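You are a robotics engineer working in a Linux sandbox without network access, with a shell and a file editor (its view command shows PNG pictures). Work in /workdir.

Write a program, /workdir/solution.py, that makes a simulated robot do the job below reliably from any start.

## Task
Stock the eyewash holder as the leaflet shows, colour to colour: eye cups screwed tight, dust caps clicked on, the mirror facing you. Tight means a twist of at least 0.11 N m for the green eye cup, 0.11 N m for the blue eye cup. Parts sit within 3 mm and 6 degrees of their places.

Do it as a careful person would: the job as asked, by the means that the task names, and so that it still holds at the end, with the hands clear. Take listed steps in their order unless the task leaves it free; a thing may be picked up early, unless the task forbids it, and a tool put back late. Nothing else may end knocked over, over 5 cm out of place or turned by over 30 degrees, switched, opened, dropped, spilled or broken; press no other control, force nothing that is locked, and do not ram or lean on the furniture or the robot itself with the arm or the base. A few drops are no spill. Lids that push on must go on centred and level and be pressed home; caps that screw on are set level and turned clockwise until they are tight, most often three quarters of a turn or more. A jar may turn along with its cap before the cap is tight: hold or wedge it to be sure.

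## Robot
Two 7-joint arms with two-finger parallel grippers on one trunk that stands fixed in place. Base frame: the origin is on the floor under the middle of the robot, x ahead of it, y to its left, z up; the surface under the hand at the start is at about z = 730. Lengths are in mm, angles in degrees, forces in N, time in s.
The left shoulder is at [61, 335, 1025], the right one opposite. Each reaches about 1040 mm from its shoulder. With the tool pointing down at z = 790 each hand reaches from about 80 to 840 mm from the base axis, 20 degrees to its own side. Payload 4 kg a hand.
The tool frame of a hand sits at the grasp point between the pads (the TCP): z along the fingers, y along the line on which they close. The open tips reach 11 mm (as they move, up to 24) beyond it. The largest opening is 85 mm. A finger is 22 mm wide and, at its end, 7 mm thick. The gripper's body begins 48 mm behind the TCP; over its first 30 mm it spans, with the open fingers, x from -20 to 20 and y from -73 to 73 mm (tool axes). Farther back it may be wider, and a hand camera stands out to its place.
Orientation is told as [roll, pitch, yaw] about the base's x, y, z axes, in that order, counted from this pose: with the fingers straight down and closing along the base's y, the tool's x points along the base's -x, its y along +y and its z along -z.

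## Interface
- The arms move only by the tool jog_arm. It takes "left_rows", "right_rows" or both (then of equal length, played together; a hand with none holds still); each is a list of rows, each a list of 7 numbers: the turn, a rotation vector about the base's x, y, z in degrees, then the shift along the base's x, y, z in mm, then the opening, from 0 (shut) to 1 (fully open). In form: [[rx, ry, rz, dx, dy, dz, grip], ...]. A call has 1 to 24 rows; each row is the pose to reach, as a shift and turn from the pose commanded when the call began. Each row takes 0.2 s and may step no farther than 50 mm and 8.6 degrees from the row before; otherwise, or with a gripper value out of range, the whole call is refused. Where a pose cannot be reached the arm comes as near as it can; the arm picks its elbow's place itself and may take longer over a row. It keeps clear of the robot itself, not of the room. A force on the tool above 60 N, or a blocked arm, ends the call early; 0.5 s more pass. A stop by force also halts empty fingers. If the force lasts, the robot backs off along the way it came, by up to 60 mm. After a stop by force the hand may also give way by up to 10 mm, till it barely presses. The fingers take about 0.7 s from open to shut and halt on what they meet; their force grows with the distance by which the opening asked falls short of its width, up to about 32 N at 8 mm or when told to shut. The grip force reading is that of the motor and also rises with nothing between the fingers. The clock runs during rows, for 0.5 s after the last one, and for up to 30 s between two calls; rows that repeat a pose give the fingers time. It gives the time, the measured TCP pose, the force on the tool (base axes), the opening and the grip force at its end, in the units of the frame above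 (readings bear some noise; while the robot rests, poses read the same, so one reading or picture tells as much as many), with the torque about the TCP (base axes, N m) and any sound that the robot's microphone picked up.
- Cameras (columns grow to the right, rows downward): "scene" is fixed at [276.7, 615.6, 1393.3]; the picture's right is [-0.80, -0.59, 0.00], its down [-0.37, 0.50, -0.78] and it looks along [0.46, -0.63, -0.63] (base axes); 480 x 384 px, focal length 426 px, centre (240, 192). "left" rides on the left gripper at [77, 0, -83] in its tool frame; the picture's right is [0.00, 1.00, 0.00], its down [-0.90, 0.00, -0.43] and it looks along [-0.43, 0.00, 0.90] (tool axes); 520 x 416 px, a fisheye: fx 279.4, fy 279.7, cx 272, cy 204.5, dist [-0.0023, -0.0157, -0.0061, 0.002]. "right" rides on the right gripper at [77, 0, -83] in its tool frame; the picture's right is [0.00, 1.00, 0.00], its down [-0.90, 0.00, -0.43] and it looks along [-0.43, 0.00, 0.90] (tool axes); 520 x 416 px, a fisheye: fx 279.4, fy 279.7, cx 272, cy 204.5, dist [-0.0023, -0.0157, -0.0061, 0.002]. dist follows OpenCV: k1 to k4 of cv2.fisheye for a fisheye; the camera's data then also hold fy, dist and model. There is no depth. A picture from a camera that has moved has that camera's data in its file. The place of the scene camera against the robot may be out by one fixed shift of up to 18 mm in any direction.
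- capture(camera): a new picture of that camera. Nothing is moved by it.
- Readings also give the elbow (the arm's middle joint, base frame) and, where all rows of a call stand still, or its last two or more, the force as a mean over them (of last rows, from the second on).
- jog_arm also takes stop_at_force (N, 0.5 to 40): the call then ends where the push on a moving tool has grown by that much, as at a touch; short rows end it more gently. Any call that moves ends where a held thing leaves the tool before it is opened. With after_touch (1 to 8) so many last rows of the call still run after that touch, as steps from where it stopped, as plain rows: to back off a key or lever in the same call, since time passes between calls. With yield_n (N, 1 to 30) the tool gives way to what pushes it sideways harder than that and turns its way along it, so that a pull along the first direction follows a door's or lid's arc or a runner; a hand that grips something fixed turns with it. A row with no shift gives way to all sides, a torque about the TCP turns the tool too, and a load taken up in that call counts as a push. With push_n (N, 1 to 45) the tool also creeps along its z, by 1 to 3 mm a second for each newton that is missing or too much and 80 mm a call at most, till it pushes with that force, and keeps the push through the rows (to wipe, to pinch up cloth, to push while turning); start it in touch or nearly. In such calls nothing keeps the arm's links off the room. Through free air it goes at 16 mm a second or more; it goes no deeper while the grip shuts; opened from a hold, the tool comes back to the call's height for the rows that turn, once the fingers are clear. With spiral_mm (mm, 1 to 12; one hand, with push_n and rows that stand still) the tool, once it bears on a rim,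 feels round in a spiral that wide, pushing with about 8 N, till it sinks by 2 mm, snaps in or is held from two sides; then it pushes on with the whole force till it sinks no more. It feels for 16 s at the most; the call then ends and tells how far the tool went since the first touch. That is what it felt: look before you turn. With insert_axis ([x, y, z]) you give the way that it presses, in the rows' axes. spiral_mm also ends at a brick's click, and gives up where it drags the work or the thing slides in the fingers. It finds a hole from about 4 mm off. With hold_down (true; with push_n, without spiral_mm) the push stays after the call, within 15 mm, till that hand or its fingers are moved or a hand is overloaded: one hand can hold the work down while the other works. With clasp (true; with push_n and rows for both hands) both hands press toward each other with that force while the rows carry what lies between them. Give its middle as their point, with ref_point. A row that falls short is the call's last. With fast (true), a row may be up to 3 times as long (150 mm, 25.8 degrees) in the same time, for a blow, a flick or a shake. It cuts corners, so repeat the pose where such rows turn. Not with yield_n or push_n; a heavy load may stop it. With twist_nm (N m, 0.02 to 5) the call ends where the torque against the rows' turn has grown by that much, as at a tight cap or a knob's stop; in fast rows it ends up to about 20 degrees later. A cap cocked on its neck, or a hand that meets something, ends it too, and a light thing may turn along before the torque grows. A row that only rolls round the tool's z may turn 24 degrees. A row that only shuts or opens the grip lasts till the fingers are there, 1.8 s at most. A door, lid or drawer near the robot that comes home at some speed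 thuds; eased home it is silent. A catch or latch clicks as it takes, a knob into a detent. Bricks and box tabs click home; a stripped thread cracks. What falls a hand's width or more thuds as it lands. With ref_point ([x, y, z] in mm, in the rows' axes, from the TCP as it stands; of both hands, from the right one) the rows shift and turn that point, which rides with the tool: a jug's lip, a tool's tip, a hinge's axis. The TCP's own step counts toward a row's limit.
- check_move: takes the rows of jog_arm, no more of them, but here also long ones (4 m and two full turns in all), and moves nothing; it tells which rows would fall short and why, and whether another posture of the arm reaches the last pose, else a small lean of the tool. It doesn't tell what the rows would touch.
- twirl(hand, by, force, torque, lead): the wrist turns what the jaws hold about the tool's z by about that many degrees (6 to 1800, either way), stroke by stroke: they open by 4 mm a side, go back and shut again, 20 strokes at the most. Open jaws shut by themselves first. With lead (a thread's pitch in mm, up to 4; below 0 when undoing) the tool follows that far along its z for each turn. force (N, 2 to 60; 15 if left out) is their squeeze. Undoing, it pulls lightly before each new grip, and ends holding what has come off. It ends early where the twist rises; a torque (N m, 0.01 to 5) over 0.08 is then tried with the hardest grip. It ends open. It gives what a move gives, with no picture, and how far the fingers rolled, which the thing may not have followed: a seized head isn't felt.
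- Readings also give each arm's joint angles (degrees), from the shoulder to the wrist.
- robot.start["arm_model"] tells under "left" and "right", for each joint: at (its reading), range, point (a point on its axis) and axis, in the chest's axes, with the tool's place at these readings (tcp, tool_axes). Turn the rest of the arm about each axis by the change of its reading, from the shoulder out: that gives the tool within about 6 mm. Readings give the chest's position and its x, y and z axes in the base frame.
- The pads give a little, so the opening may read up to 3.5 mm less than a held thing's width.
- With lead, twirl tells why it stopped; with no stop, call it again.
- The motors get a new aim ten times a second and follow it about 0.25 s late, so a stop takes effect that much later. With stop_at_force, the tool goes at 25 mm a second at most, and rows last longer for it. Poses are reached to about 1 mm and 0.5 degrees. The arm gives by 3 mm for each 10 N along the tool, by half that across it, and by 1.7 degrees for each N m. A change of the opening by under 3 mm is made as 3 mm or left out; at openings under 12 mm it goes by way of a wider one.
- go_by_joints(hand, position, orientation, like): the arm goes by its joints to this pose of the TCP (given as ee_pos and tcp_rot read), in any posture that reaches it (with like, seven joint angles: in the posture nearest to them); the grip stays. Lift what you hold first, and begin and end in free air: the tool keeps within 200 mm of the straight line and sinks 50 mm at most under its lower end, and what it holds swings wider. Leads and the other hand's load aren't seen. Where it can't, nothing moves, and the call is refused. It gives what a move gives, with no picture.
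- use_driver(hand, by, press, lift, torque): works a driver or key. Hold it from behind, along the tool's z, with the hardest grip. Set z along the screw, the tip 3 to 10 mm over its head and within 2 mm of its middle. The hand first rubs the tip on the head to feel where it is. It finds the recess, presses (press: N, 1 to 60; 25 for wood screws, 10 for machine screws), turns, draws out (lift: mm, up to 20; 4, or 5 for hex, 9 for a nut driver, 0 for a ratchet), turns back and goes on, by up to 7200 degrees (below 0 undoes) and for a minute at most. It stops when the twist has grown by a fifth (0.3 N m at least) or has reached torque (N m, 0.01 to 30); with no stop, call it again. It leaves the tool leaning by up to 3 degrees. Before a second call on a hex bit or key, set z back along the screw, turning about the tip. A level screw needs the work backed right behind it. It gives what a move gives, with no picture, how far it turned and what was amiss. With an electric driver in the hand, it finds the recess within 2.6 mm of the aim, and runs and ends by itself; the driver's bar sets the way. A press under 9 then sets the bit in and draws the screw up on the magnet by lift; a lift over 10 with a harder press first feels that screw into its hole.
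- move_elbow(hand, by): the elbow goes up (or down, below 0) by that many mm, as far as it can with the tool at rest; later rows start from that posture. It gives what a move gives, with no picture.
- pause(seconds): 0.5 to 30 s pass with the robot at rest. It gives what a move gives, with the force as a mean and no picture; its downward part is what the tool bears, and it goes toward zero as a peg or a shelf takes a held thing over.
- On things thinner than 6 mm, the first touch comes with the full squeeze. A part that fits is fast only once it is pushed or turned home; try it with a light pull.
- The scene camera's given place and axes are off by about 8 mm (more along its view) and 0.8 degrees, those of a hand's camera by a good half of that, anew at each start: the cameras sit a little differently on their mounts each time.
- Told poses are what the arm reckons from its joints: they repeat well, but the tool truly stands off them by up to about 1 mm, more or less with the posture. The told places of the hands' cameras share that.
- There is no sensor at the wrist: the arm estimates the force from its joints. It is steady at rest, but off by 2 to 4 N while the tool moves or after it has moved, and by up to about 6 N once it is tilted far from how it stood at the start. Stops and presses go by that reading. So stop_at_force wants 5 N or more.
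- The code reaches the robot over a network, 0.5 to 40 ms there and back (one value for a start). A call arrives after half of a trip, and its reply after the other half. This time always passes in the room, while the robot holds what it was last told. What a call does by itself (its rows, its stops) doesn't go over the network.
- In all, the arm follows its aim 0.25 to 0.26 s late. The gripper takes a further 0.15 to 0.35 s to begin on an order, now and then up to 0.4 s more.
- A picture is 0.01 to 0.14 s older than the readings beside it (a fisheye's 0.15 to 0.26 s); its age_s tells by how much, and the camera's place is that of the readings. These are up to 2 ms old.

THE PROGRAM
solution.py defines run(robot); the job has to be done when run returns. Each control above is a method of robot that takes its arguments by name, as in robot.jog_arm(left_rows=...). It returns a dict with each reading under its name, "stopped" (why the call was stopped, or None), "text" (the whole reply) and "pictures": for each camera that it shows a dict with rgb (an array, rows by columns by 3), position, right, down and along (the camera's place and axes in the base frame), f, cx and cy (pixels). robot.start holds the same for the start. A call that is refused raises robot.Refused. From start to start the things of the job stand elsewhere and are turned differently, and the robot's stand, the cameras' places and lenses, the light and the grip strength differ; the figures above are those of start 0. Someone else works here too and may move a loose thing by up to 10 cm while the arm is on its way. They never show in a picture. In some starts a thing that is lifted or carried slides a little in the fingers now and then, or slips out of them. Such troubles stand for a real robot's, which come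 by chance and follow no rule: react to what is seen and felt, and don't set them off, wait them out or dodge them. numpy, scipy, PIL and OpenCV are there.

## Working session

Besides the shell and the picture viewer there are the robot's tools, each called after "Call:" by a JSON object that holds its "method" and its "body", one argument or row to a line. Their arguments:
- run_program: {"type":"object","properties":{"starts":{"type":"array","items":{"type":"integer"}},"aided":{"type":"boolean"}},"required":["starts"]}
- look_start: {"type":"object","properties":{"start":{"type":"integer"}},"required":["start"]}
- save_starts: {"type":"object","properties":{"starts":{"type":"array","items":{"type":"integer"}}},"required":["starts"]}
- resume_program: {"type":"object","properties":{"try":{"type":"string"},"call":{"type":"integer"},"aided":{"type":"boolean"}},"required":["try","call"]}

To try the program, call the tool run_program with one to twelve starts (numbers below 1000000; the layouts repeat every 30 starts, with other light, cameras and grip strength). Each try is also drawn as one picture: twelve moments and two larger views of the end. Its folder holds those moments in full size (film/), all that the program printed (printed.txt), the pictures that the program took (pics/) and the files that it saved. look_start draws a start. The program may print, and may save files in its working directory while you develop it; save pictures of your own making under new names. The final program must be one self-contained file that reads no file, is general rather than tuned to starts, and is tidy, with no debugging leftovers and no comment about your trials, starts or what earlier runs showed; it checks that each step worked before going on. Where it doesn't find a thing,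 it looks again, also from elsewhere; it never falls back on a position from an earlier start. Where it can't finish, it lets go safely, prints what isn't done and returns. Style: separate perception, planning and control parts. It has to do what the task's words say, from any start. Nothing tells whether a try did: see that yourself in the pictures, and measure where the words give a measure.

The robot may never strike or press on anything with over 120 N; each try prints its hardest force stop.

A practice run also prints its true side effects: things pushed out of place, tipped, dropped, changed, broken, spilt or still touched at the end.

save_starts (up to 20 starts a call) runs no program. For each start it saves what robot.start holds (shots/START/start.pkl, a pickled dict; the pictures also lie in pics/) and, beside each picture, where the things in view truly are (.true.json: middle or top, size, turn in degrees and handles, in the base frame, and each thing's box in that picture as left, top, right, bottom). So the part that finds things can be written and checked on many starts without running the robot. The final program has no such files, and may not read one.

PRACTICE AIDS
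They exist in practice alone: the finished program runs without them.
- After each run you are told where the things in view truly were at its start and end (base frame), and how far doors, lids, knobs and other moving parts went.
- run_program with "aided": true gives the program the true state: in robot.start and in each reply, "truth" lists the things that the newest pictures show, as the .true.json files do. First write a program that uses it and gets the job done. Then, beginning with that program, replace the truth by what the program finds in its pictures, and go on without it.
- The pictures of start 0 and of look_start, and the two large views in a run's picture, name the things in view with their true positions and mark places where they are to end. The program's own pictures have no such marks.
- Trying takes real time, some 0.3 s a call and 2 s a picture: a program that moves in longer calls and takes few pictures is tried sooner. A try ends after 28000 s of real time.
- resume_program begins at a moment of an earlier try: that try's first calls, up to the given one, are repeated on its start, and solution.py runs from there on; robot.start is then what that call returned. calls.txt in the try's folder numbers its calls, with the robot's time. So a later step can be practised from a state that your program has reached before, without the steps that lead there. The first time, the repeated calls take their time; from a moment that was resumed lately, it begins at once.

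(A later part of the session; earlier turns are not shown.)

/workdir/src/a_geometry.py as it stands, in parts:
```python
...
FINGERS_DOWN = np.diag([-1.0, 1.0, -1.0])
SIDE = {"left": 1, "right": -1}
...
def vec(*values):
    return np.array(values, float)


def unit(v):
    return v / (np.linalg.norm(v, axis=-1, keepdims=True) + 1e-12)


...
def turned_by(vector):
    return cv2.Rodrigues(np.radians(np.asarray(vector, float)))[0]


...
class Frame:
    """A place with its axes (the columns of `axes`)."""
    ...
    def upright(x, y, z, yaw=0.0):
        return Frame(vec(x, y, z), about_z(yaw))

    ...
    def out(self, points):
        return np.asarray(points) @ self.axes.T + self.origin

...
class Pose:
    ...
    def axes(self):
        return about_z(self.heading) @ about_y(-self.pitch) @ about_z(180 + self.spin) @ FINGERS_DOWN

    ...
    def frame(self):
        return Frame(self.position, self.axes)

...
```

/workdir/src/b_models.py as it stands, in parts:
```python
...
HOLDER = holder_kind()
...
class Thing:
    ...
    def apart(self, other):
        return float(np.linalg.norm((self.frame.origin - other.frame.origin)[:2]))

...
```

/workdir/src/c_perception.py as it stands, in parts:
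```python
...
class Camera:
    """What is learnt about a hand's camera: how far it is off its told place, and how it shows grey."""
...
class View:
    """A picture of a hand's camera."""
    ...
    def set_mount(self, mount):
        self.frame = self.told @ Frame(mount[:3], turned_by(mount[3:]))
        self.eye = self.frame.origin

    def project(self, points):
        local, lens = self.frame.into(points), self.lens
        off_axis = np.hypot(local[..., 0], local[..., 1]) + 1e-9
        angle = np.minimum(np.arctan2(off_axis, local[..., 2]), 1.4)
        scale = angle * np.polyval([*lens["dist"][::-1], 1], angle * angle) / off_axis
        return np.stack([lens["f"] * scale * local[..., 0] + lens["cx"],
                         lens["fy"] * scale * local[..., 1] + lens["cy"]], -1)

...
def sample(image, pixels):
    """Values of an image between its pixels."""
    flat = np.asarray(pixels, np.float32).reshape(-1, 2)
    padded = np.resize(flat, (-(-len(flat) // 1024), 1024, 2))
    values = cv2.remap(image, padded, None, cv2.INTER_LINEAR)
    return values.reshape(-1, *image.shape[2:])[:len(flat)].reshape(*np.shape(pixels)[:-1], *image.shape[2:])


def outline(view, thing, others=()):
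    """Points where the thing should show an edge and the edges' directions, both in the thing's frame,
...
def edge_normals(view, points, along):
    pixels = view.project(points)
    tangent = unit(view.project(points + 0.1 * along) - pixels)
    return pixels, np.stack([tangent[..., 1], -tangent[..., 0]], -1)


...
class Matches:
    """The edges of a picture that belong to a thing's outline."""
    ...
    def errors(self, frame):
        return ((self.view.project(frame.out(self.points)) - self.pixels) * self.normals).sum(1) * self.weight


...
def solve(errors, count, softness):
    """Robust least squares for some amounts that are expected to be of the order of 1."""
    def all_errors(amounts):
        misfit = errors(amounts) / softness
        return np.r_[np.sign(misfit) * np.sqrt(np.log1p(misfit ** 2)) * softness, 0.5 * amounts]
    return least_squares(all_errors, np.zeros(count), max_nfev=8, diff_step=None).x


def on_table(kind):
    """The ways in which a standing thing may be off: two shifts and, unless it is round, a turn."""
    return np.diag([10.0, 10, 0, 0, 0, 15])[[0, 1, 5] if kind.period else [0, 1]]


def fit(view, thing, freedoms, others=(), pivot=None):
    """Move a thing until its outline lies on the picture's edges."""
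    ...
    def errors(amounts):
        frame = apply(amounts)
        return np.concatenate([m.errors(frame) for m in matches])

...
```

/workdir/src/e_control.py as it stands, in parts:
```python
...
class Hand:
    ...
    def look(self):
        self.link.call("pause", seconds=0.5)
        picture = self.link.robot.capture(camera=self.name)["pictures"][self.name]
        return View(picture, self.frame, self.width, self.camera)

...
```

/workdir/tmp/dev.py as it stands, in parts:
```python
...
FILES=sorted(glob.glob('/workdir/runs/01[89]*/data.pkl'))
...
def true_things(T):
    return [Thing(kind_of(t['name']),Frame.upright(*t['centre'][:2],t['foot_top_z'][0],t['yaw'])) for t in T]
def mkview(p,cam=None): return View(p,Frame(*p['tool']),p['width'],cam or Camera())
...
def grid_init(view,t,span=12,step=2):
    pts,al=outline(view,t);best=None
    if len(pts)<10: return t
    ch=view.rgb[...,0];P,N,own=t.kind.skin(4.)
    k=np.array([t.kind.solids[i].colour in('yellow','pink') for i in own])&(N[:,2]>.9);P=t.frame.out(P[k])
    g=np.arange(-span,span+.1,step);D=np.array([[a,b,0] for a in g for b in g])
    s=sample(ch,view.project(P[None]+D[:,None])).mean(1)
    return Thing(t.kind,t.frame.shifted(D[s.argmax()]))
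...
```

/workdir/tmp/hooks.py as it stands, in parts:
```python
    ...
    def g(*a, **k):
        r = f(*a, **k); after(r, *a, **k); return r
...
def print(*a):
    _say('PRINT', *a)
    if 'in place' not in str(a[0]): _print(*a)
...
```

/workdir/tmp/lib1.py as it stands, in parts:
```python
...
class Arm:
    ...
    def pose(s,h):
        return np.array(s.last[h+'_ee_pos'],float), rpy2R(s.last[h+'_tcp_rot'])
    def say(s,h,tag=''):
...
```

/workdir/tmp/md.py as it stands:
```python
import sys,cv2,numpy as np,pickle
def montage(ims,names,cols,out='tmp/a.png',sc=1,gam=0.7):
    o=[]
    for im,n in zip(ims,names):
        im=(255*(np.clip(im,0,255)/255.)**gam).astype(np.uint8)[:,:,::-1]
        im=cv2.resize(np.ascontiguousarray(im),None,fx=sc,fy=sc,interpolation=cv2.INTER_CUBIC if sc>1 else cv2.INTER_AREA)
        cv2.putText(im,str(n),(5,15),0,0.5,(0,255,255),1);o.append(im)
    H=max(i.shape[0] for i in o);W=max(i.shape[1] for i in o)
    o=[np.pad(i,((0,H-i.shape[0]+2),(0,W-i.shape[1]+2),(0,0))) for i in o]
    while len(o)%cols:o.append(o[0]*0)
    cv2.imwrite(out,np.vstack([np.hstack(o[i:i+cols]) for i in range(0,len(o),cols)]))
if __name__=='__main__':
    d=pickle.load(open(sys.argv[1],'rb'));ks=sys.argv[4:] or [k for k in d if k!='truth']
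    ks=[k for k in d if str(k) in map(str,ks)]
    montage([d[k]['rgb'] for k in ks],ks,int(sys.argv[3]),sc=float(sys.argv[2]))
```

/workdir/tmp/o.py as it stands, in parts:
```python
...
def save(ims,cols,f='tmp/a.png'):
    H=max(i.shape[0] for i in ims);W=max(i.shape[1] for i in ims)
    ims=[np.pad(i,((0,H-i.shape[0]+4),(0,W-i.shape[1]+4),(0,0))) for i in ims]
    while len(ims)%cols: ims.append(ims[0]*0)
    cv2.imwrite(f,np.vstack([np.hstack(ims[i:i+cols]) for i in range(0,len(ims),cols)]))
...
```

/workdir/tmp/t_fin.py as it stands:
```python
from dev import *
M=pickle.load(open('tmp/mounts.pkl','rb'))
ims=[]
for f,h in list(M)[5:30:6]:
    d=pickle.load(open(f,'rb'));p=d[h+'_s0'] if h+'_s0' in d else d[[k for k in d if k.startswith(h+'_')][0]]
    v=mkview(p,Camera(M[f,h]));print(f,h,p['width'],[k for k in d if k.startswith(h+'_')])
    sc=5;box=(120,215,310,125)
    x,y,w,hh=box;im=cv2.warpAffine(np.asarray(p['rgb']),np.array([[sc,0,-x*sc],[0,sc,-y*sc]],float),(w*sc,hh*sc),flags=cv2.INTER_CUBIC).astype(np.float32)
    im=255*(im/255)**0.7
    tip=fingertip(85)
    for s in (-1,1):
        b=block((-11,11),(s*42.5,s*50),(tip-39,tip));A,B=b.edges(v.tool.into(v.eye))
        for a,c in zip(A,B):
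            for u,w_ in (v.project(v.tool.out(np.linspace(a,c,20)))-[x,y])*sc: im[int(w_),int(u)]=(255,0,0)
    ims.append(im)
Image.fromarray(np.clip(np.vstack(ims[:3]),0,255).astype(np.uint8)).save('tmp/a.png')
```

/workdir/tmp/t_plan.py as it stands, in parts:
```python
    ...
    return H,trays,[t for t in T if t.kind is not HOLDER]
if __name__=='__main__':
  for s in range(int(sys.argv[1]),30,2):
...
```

View /workdir/tmp/a.png

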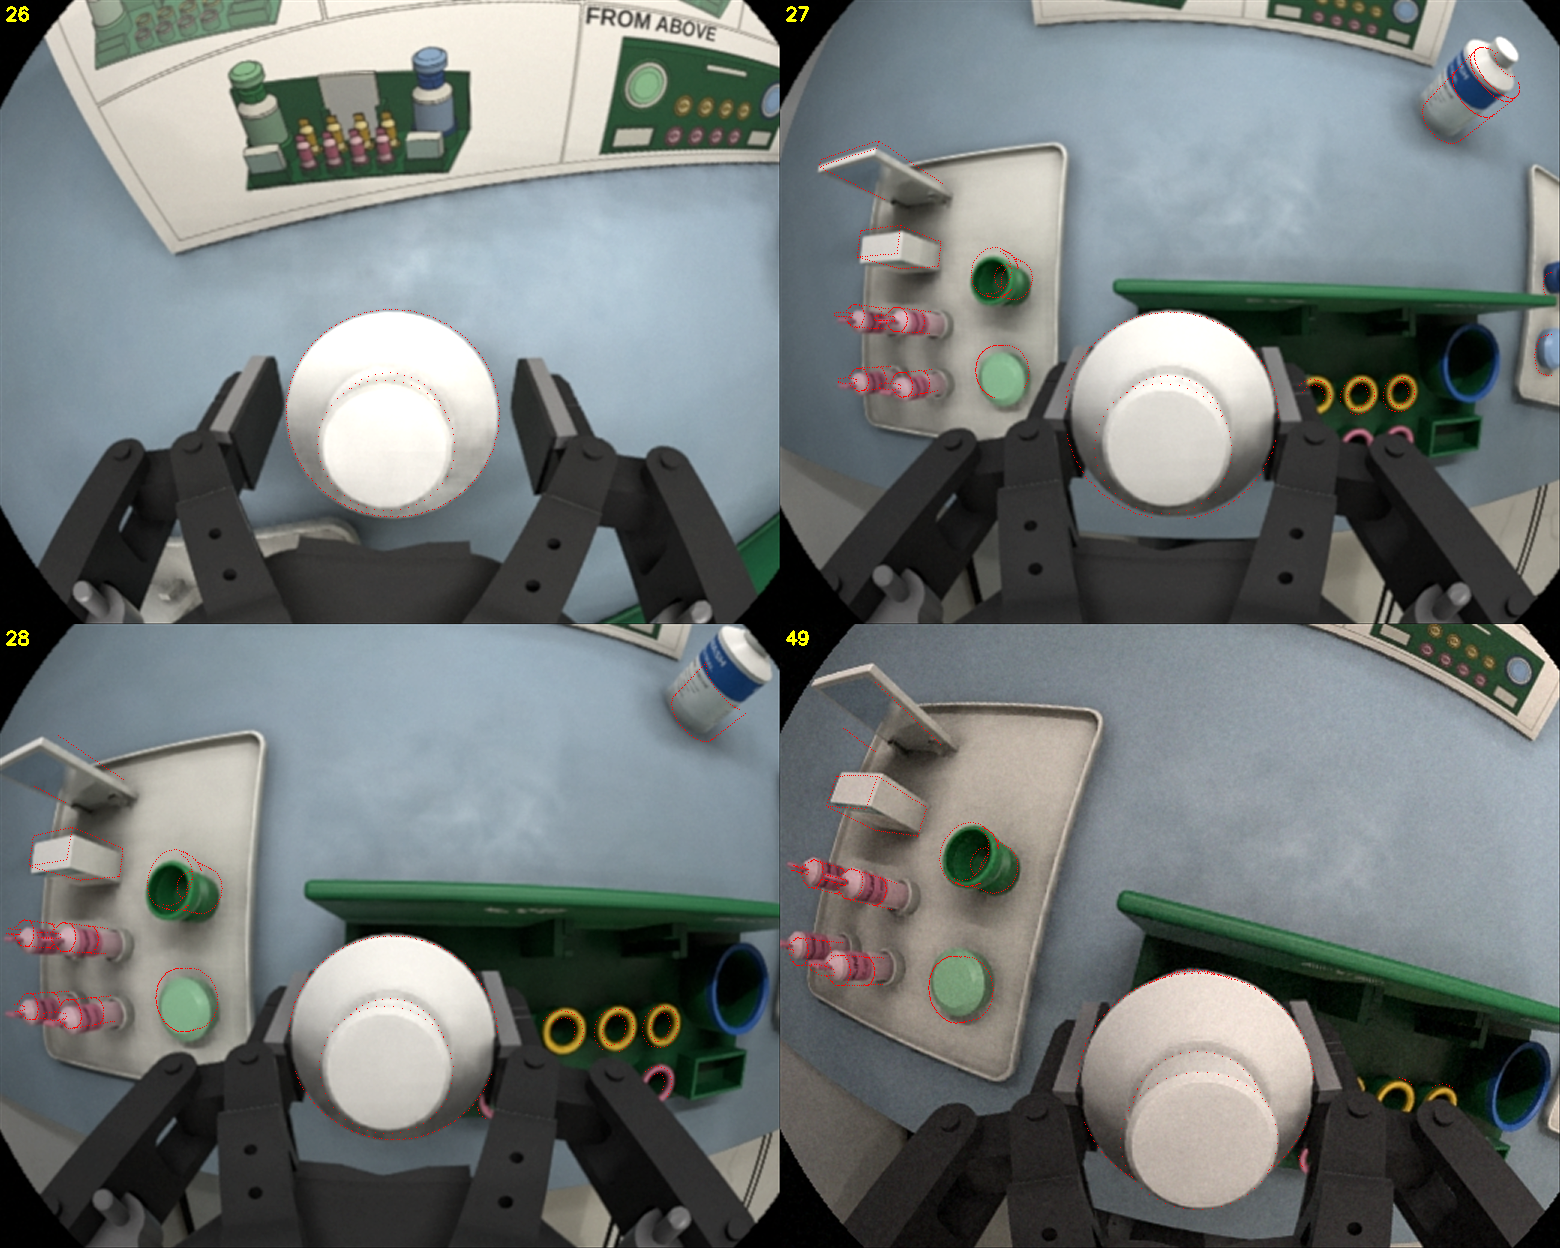

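```bash
cd /workdir && export OMP_NUM_THREADS=1; python tmp/t_fin.py && python -c "
from PIL import Image
im=Image.open('tmp/a.png');im.crop((0,0,im.width,1250)).save('tmp/a.png')"
```

```text
/workdir/runs/019_start1/data.pkl l 85.1 ['l_s0', 'l_s1', 'l_s2', 'l_h0', 'l_c0', 'l_c1', 'l_c2', 'l_c3', 'l_bottle', 'l_pods', 'l_pack', 'l_cup', 'l_cap', 'l_mirror', 'l_s3']Traceback (most recent call last):
  File "/workdir/tmp/t_fin.py", line 14, in <module>
    for u,w_ in (v.project(v.tool.out(np.linspace(a,c,20)))-[x,y])*sc: im[int(w_),int(u)]=(255,0,0)
                                                                       ~~^^^^^^^^^^^^^^^^
IndexError: index 710 is out of bounds for axis 0 with size 625
```

```bash
cd /workdir && export OMP_NUM_THREADS=1; sed -i 's/: im\[int(w_),int(u)\]=(255,0,0)/:\n                if 0<=w_<im.shape[0] and 0<=u<im.shape[1]: im[int(w_),int(u)]=(255,0,0)/; s/ims\[:3\]/ims[:2]/; s/box=(120,215,310,125)/box=(110,225,320,110)/' tmp/t_fin.py; python tmp/t_fin.py >/dev/null
```

```text
(no output)
```

View /workdir/tmp/a.png

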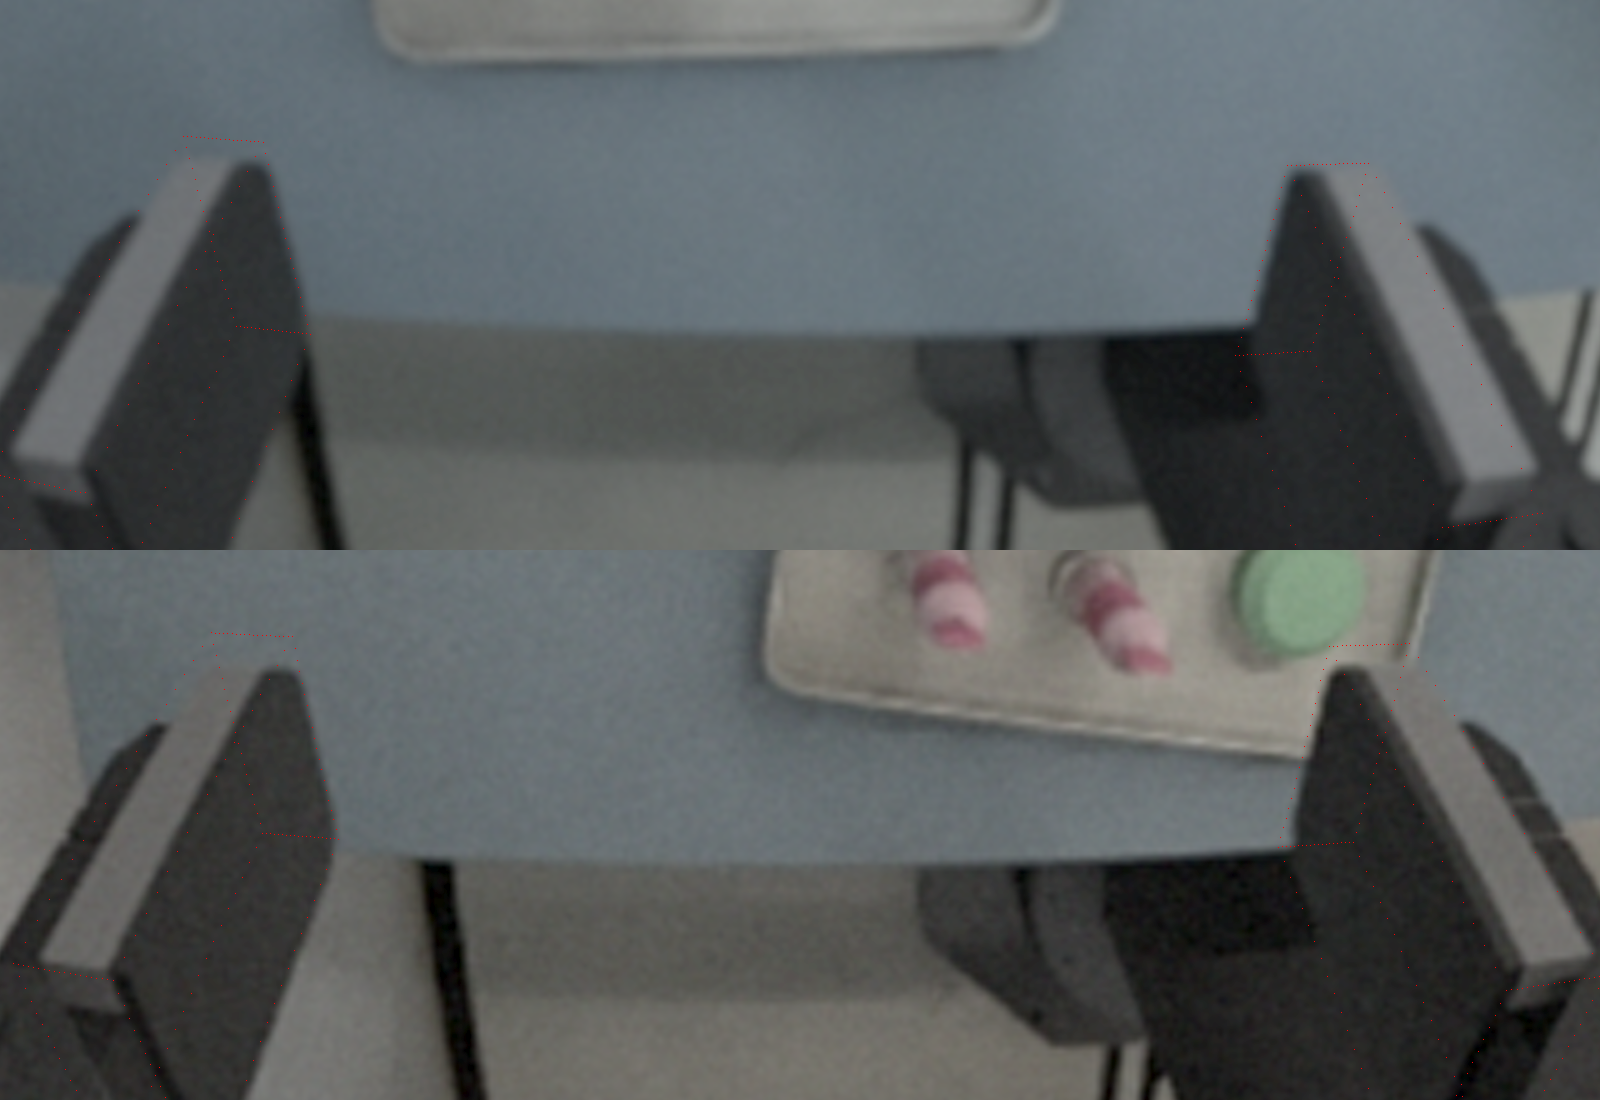

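```bash
cd /workdir && export OMP_NUM_THREADS=1; cat > tmp/t_fin2.py <<'EOF'
from dev import *
import json
# mean picture over all cameras after nominal re-projection (mean mount = 0)
d=pickle.load(open(FILES[4],'rb'))
P=[d[k] for k in d if re.match('l_s',k)]
im=np.mean([np.asarray(p['rgb'],np.float32) for p in P],0)
print({k:P[0][k] for k in ('f','fy','cx','cy','dist')})
im=255*(im/im.max())**0.6
im=cv2.resize(im[230:416,20:520],None,fx=3.2,fy=3.2,interpolation=cv2.INTER_CUBIC)
Image.fromarray(np.clip(im,0,255).astype(np.uint8)).save('tmp/a.png')
EOF
python tmp/t_fin2.py
```

```text
{'f': 279.4, 'fy': 279.7, 'cx': 272.0, 'cy': 204.5, 'dist': array([-0.  , -0.02, -0.01,  0.  ])}
```

View /workdir/tmp/a.png

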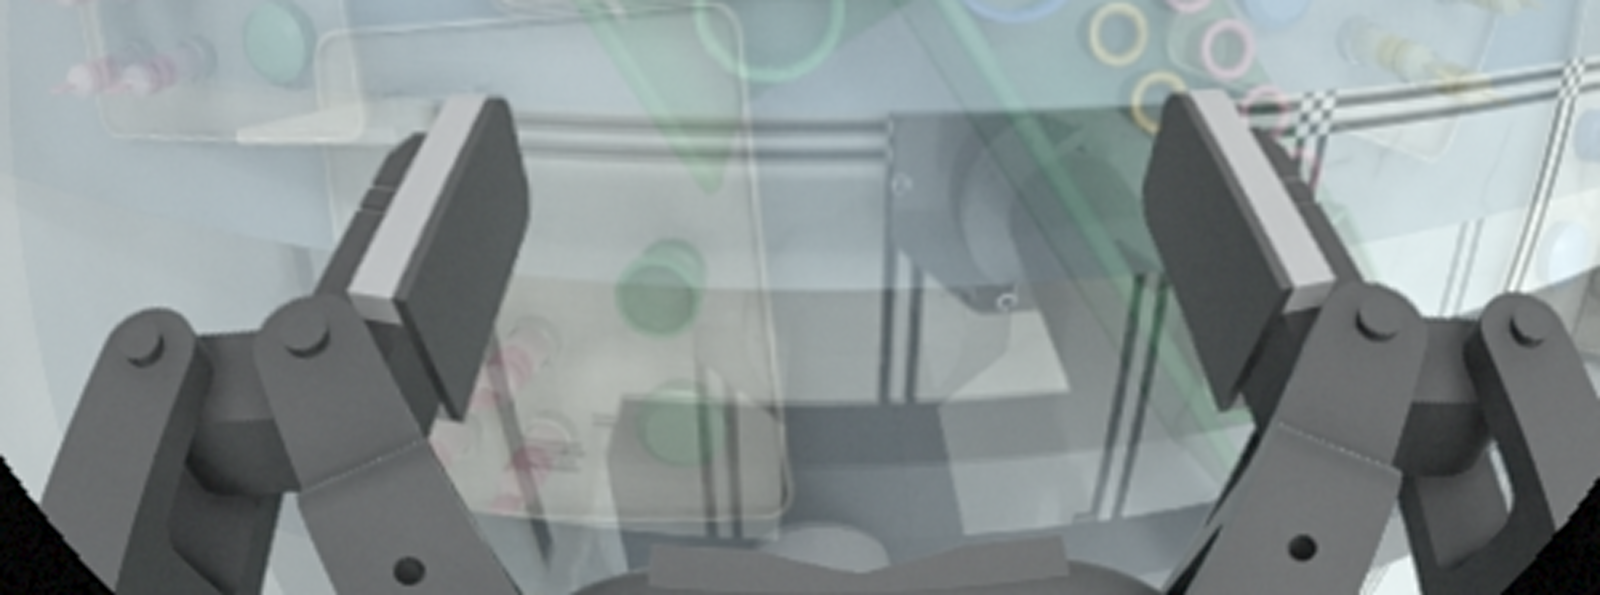

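```bash
cd /workdir && export OMP_NUM_THREADS=1; cat > tmp/t_fin3.py <<'EOF'
from dev import *
import json
M=pickle.load(open('tmp/mounts.pkl','rb'))
cams=[]
for f,h in M:
    d=pickle.load(open(f,'rb'));H=[t for t in true_things(d['truth']) if t.kind is HOLDER][-1]
    P=[d[k] for k in d if re.match(h+'_(s\\d|c\\d|h0)',k) and d[k]['width']>84.5]
    mean=mkview(dict(P[0],rgb=np.mean([np.asarray(p['rgb'],np.float32) for p in P],0)))
    hv=[mkview(d[k],Camera(M[f,h])) for k in d if re.match(h+'_(c\\d|h0)',k)]
    fr=[fit(v,grid_init(v,H),on_table(HOLDER)) for v in hv]
    hm=[]
    for v,t in zip(hv,fr):
        if t.score<0.4 or t.apart(H)>4: continue
        pts,al,_=outline(v,t);m=Matches(v,t.frame,pts[::3],al[::3],1.5);v.rgb=v.rgb[:1,:1].copy();v.lens=dict(v.lens,rgb=None);v.hand=None
        hm.append((v.told.origin,v.told.axes,m.points,m.pixels,m.normals,m.weight))
    cams.append(dict(name=f[-20:-9]+h,rgb=mean.rgb,lens={k:x for k,x in mean.lens.items() if k!='rgb'},tool=(mean.tool.origin,mean.tool.axes),mount=M[f,h],holder=hm,H=(H.frame.origin,H.frame.yaw),start=f))
pickle.dump(cams,open('tmp/cams.pkl','wb'))
v=mkview(dict(cams[6]['lens'],rgb=cams[6]['rgb']),Camera(cams[6]['mount']))
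for i,c in enumerate(cams): print(i,c['name'],len(c['holder']),end='; ')
c=[c for c in cams if c['name'].endswith('start10l')][0]
v=mkview(dict(c['lens'],rgb=c['rgb']),Camera(c['mount']))
def back(px,axis,val):
    px=vec(*px)/3.2+[20,230]-0.5+0.5/3.2
    free=[i for i in range(3) if i!=axis]
    def pt(a):
        p=np.zeros(3);p[axis]=val;p[free]=a;return p
    return pt(least_squares(lambda a:v.project(v.tool.out(pt(a)))-px,np.array([0.,-10.])).x)
print()
for n,L,R,ax,val in [('E1',[(486,98),(394,296)],[(1190,92),(1297,286)],0,11),('E2',[(445,98),(350,291)],[(1226,92),(1337,280)],0,11),
  ('E4',[(510,104),(528,195)],[(1166,98),(1145,185)],1,42.5),('E5',[(527,215),(461,416)],[(1145,205),(1222,406)],1,42.5),
  ('outer',[(108,335),(42,497)],[(1556,320),(1598,410)],0,13.5),('bridge',[(198,336),(256,333)],[(1478,319),(1428,319)],0,7.5),
  ('palm1',[(652,545),(760,548)],[(1060,538),(958,543)],2,-48),('palm2',[(770,550),(860,572)],[(950,546),(862,572)],2,-48),('inner',[(300,495),(345,592)],[(1398,472),(1360,592)],0,19.5),('inner2',[(362,320),(424,438)],[(1330,310),(1280,420)],0,14.5)]:
    print(n,[back(p,ax,-val if ax==1 else val) for p in L],[back(p,ax,val) for p in R])
EOF
python tmp/t_fin3.py
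```

```text
Traceback (most recent call last):
  File "/workdir/tmp/t_fin3.py", line 10, in <module>
    fr=[fit(v,grid_init(v,H),on_table(HOLDER)) for v in hv]
              ~~~~~~~~~^^^^^
  File "/workdir/tmp/dev.py", line 23, in grid_init
    pts,al=outline(view,t);best=None
    ^^^^^^
ValueError: too many values to unpack (expected 2)
```

```bash
cd /workdir && export OMP_NUM_THREADS=1; sed -i 's/pts,al=outline(view,t);best=None/pts,al,_=outline(view,t);best=None/' tmp/dev.py; sed -i 's/v.rgb=v.rgb\[:1,:1\].copy();v.lens=dict(v.lens,rgb=None);v.hand=None/pass/' tmp/t_fin3.py; python tmp/t_fin3.py
```

```text
0 /018_start0l 5; 1 /018_start0r 5; 2 018_start28r 4; 3 /018_start7l 5; 4 /018_start7r 5; 5 /019_start1l 5; 6 /019_start1r 5; 7 019_start10l 5; 8 019_start10r 3; 9 019_start11l 5; 10 019_start11r 5; 11 019_start12l 4; 12 019_start12r 5; 13 019_start16l 5; 14 019_start16r 5; 15 /019_start2l 3; 16 /019_start2r 3; 17 019_start20l 3; 18 019_start20r 5; 19 019_start21l 5; 20 019_start21r 5; 21 019_start25l 5; 22 019_start25r 5; 23 /019_start3l 5; 24 /019_start3r 5; 25 /019_start4l 3; 26 /019_start4r 5; 27 /019_start6l 3; 28 /019_start6r 5; 
E1 [array([ 11.  , -44.26,   7.71]), array([ 11.  , -44.29, -25.96])] [array([11.  , 43.53,  5.4 ]), array([ 11.  ,  43.48, -28.05])]
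E2 [array([ 11.  , -49.9 ,   7.41]), array([ 11.  , -49.37, -26.1 ])] [array([11.  , 48.41,  4.75]), array([ 11.  ,  48.26, -28.34])]
E4 [array([  7.94, -42.5 ,  10.68]), array([ -6.33, -42.5 ,   8.84])] [array([ 7.11, 42.5 ,  9.63]), array([-7.96, 42.5 ,  9.5 ])]
E5 [array([ -8.13, -42.5 ,   6.7 ]), array([ -8.15, -42.5 , -27.1 ])] [array([-10.32,  42.5 ,   7.88]), array([-11.23,  42.5 , -26.79])]
outer [array([ 13.5 , -73.4 , -40.65]), array([ 13.5 , -70.61, -61.99])] [array([ 13.5 ,  69.33, -43.34]), array([ 13.5,  67.7, -55.7])]
bridge [array([  7.5 , -67.79, -33.46]), array([  7.5 , -60.68, -31.22])] [array([  7.5 ,  65.7 , -35.89]), array([  7.5 ,  59.35, -33.83])]
palm1 [array([  7.77, -16.2 , -48.  ]), array([  8.07,  -7.8 , -48.  ])] [array([  6.22,  15.77, -48.  ]), array([  7.62,   7.37, -48.  ])]
palm2 [array([  7.68,  -7.06, -48.  ]), array([  2.6 ,  -0.08, -48.  ])] [array([  7.14,   6.79, -48.  ]), array([  2.58,   0.08, -48.  ])]
inner [array([ 19.5 , -39.83, -54.03]), array([ 19.5 , -33.87, -60.95])] [array([ 19.5 ,  38.31, -55.24]), array([ 19.5 ,  31.63, -63.85])]
inner2 [array([ 14.5 , -44.18, -32.28]), array([ 14.5 , -34.21, -43.84])] [array([ 14.5 ,  43.04, -34.47]), array([ 14.5 ,  33.51, -44.86])]
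```

```bash
cd /workdir && export OMP_NUM_THREADS=1; cat > tmp/t_fin4.py <<'EOF'
from dev import *
import json
cams=pickle.load(open('tmp/cams.pkl','rb'))
S0=np.array([[(11,43.9,5),(11,43.9,-26)],[(11,49,5),(11,49,-26)],[(11,44.8,-27.5),(11,48.1,-27.5)],[(7,42.5,9.8),(-7,42.5,9.8)],[(-10,42.5,6),(-10,42.5,-25)],
 [(13.5,71.3,-43),(13.5,69.5,-58)],[(7.5,65.6,-34.4),(7.5,61,-32.8)],[(7.5,15,-48),(7.5,8.4,-48)],[(6.6,5.8,-48),(3.4,1.3,-48)],[(14.5,42.8,-34.4),(14.5,34.7,-43.4)]],float)
def points(S,n=10):
    S=np.vstack([S,S*[1,-1,1]]);t=np.linspace(0,1,n)[None,:,None]
    return (S[:,:1]+t*(S[:,1:]-S[:,:1])).reshape(-1,3),np.repeat(unit(S[:,1]-S[:,0]),n,0)
scale=vec(4,4,4,.45,.45,.45)
def coarse(v,S):
    P,A=points(S,5);P,A=v.tool.out(P),A@v.tool.axes.T
    v.set_mount(np.zeros(6));nr=edge_normals(v,P,A)[1]
    sh=np.mgrid[-8:8.1:.8,-8:8.1:.8,-14:14.1:1.4].reshape(3,-1).T
    px=v.project(P-(sh@v.told.axes.T)[:,None])
    ac=sum(sample(s,px)*nr[:,[k]] for k,s in enumerate(v.slopes))
    return np.r_[sh[np.sqrt(np.minimum(np.linalg.norm(ac,axis=-1),25)).mean(-1).argmax()],0,0,0]
def calib(v,S,m=None):
    P,A=points(S);v.set_mount(coarse(v,S) if m is None else m)
    for reach in (3,2,1.5) if m is None else (1.5,):
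        mt=Matches(v,v.tool,P,A,reach)
        def err(a): v.set_mount(a*scale);return mt.errors(v.tool)
        a=solve(err,6,reach/4 if reach<3 else 3);e=err(a)
    return a*scale,mt,e
if __name__=='__main__':
  for c in cams: c['v']=mkview(dict(c['lens'],rgb=c['rgb']))
  # single pictures of other starts: only priors
  for d in sorted(glob.glob('shots/*/start.pkl')):
    st=pickle.load(open(d,'rb'))
    for h in SIDE:
        tool=Frame(vec(*st[h+'_ee_pos']),Rotation.from_euler('xyz',st[h+'_tcp_rot'],degrees=True).as_matrix()@FINGERS_DOWN)
        cams.append(dict(name=d+h,v=View(st['pictures'][h],tool,85,Camera()),holder=[]))
  S=S0.copy()
  starts=sorted({c['start'] for c in cams if 'start' in c})
  for it in range(5):
    for c in cams:
        c['m'],c['mt'],e=calib(c['v'],S,c.get('m') if it>1 else None)
        if it>1: c['m']=c['mj']
    nS=S.size;idx=nS+3*len(starts);N=idx+sum(6+4*len(c['holder']) for c in cams)
    Hh=np.zeros((N,N));g=np.zeros(N)
    def add(f,ids,soft=0.4,sig=0.35):
        r=f(np.zeros(len(ids)));J=np.array([(f(1e-3*e)-r)/1e-3 for e in np.eye(len(ids))]).T
        w=1/(1+(r/soft)**2)/sig**2
        Hh[np.ix_(ids,ids)]+=J.T@(J*w[:,None]);g[ids]+=J.T@(w*r)
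    def prior(ids,val,sig): Hh[ids,ids]+=1/np.array(sig)**2;g[ids]+=val/np.array(sig)**2
    sg=np.full(S.shape,1.5);sg[:3,:,0]=0.05;sg[3:5,:,1]=0.15
    prior(np.arange(nS),(S-S0).ravel(),sg.ravel())
    for i in range(len(starts)): prior(nS+3*i+np.arange(3),0,[.4,.4,.3])
    for c in cams:
        v,mt,m=c['v'],c['mt'],c['m'];c['ids']=ids=np.arange(idx,idx+6);idx+=6;prior(ids,m,scale)
        def f(a):
            v.set_mount(m+a[:6]);return ((v.project(v.tool.out(points(S+a[6:].reshape(S.shape))[0]))-mt.pixels)*mt.normals).sum(1)*mt.weight
        add(f,np.r_[ids,np.arange(nS)],sig=0.6)
        for o,ax,P,px,nr,w in c['holder']:
            nid=np.arange(idx,idx+4);idx+=4;prior(nid,0,[.5,.5,.5,.1]);hid=nS+3*starts.index(c['start'])+np.arange(3)
            def f(a):
                mm=m+a[:6];keep=v.frame;v.frame=Frame(o,ax)@Frame(mm[:3],turned_by(mm[3:]))
                fr=Frame.upright(*(c['H'][0]+[a[6],a[7],0]+a[9:12]),c['H'][1]+a[8]+a[12]);r=((v.project(fr.out(P))-px)*nr).sum(1)*w;v.frame=keep;return r
            add(f,np.r_[ids,hid,nid],soft=50,sig=1.0)
    x=-np.linalg.solve(Hh,g);S=S+x[:nS].reshape(S.shape)
    for c in cams: c['mj']=c['m']+x[c['ids']]
    Mj=np.array([c['mj'] for c in cams]);print(it,'mean',Mj.mean(0),'sd',Mj.std(0))
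  print(np.round(S,2).tolist());np.save('tmp/S.npy',S)
  D=[];E=[]
  for c in cams:
    m,mt,e=calib(c['v'],S);E.append(e)
    if c['holder']: D.append(m-c['mj']);print(c['name'],m,m-c['mj'],'%.2f'%np.median(np.abs(e)))
  print(np.std(D,0),np.mean(D,0));E=np.array(E).reshape(len(cams),2,-1,10);print('rms by segment',np.sqrt((E**2).mean((0,1,3))));print(np.sort(np.median(np.abs(E.reshape(len(cams),-1)),1))[-8:])
EOF
time python tmp/t_fin4.py
```

```text
0 mean [-0.88 -0.05  0.16 -0.    0.04  0.04] sd [2.71 2.42 5.39 0.27 0.25 0.23]
1 mean [-0.89 -0.06  0.15 -0.    0.04  0.04] sd [2.71 2.42 5.39 0.27 0.26 0.23]
2 mean [-0.9  -0.06  0.15  0.    0.04  0.04] sd [2.71 2.42 5.39 0.27 0.26 0.23]
3 mean [-0.9  -0.06  0.15  0.    0.04  0.04] sd [2.72 2.42 5.39 0.27 0.26 0.23]
4 mean [-0.9  -0.06  0.15  0.    0.04  0.04] sd [2.72 2.42 5.39 0.27 0.26 0.23]
[[[11.0, 43.87, 4.97], [11.01, 43.8, -26.05]], [[11.0, 48.92, 4.99], [11.0, 48.97, -26.01]], [[11.0, 44.81, -26.5], [10.99, 48.1, -26.54]], [[7.01, 42.46, 10.85], [-6.99, 42.44, 10.82]], [[-10.88, 42.5, 6.0], [-10.91, 42.45, -25.0]], [[12.4, 72.67, -43.1], [12.2, 70.91, -58.11]], [[7.0, 66.11, -33.1], [6.93, 61.56, -31.36]], [[9.81, 14.98, -48.25], [9.76, 8.38, -48.23]], [[9.83, 5.86, -48.81], [9.62, 1.56, -49.86]], [[11.8, 41.91, -34.07], [13.76, 34.34, -43.05]]]
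/018_start0l [ 4.11  3.28 -6.47 -0.28 -0.35 -0.17] [-0.2  -0.08  0.02 -0.06  0.09 -0.03] 0.09
/018_start0r [-2.28 -2.44  7.96  0.44  0.25  0.07] [-0.07 -0.04  0.04 -0.04  0.02 -0.04] 0.11
018_start28r [ 3.78 -3.82 -9.23  0.12  0.13  0.11] [ 0.02  0.15 -0.06  0.1  -0.    0.01] 0.10
/018_start7l [-2.16 -4.88 -6.9  -0.11  0.04  0.05] [ 0.3   0.24 -0.05  0.15 -0.1   0.06] 0.14
/018_start7r [-2.86 -1.51  5.55 -0.47  0.34  0.26] [-0.   -0.03 -0.01 -0.02 -0.01 -0.01] 0.09
/019_start1l [ 1.84 -1.37  4.16  0.04  0.02 -0.18] [ 0.38  0.01  0.02 -0.   -0.17  0.07] 0.15
/019_start1r [-1.85  3.05 -7.76 -0.14  0.17  0.48] [ 0.08 -0.01 -0.03 -0.01 -0.02  0.03] 0.10
019_start10l [-3.92 -0.75  5.5   0.39 -0.39  0.05] [-0.02 -0.03  0.03 -0.03  0.   -0.01] 0.06
019_start10r [-3.43  1.49 -7.11  0.29  0.2   0.48] [ 0.03  0.14 -0.06  0.1  -0.01  0.02] 0.09
019_start11l [-3.81  0.31 -1.01  0.11  0.14  0.24] [ 0.53 -0.27  0.08 -0.2  -0.23  0.1 ] 0.10
019_start11r [-1.94  1.58 -2.05 -0.03 -0.06  0.45] [-0.03 -0.08  0.04 -0.06  0.01 -0.01] 0.10
019_start12l [-1.61  2.44  4.87 -0.28  0.25  0.04] [ 0.19 -0.08  0.03 -0.07 -0.09  0.03] 0.08
019_start12r [-2.17 -0.12  3.2  -0.32 -0.13 -0.06] [-0.25 -0.12  0.08 -0.1   0.11 -0.04] 0.09
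019_start16l [-3.61 -0.27  2.14 -0.01  0.11  0.16] [-0.11 -0.    0.01 -0.    0.04 -0.04] 0.08
019_start16r [-5.01 -0.27 -9.92 -0.1   0.57  0.35] [-0.12  0.12 -0.05  0.08  0.06  0.  ] 0.09
/019_start2l [ 3.02 -2.25  2.15 -0.45  0.22  0.07] [ 0.2   0.13 -0.04  0.09 -0.09  0.04] 0.10
/019_start2r [-0.13 -0.96  1.89 -0.39 -0.48 -0.03] [ 0.23  0.1  -0.04  0.07 -0.1   0.04] 0.13
019_start20l [-2.51 -1.76  7.06 -0.01 -0.14 -0.23] [ 0.52 -0.04 -0.05 -0.01 -0.23  0.08] 0.11
019_start20r [-0.39 -1.57  0.73  0.18 -0.38  0.08] [ 0.25 -0.08  0.03 -0.06 -0.11  0.05] 0.08
019_start21l [-3.43  3.11 -1.35  0.05  0.2   0.16] [ 0.29  0.14 -0.09  0.04 -0.13  0.03] 0.21
019_start21r [ 2.59  2.51  6.46  0.32 -0.02 -0.12] [-0.12 -0.04  0.01 -0.03  0.05 -0.03] 0.10
019_start25l [-4.73  0.72 11.56  0.22  0.08 -0.31] [-0.06 -0.03 -0.   -0.03  0.01 -0.04] 0.06
019_start25r [-0.23  1.46 -0.46  0.11 -0.    0.32] [ 0.16  0.1  -0.04  0.08 -0.06  0.05] 0.07
/019_start3l [ 3.7  -0.88 -7.96 -0.08  0.27  0.05] [-0.08 -0.06  0.02 -0.04  0.03 -0.02] 0.09
/019_start3r [ 2.12 -3.63 -4.01  0.    0.03  0.12] [ 0.02  0.2  -0.09  0.14 -0.01  0.01] 0.08
/019_start4l [-2.83  2.56 -4.14 -0.59 -0.37 -0.03] [-0.11 -0.05  0.01 -0.03  0.06 -0.01] 0.09
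/019_start4r [ 0.02  0.99  0.61  0.19  0.33 -0.35] [ 0.08  0.    0.    0.   -0.04  0.  ] 0.09
/019_start6l [ 1.41  2.12  4.47 -0.18 -0.34 -0.07] [ 0.2  -0.01  0.02 -0.01 -0.1   0.03] 0.09
/019_start6r [-2.96  2.43 -0.85 -0.   -0.29 -0.01] [ 0.38 -0.06  0.01 -0.04 -0.17  0.06] 0.07
[0.2  0.11 0.04 0.08 0.09 0.04] [ 0.09  0.01 -0.01  0.   -0.04  0.02]
rms by segment [0.15 0.2  0.2  0.23 0.19 0.21 0.21 0.28 0.3  0.43]
[0.15 0.18 0.19 0.21 0.23 0.26 0.28 0.58]
real	0m33.842s
user	0m33.151s
sys	0m2.786s
```

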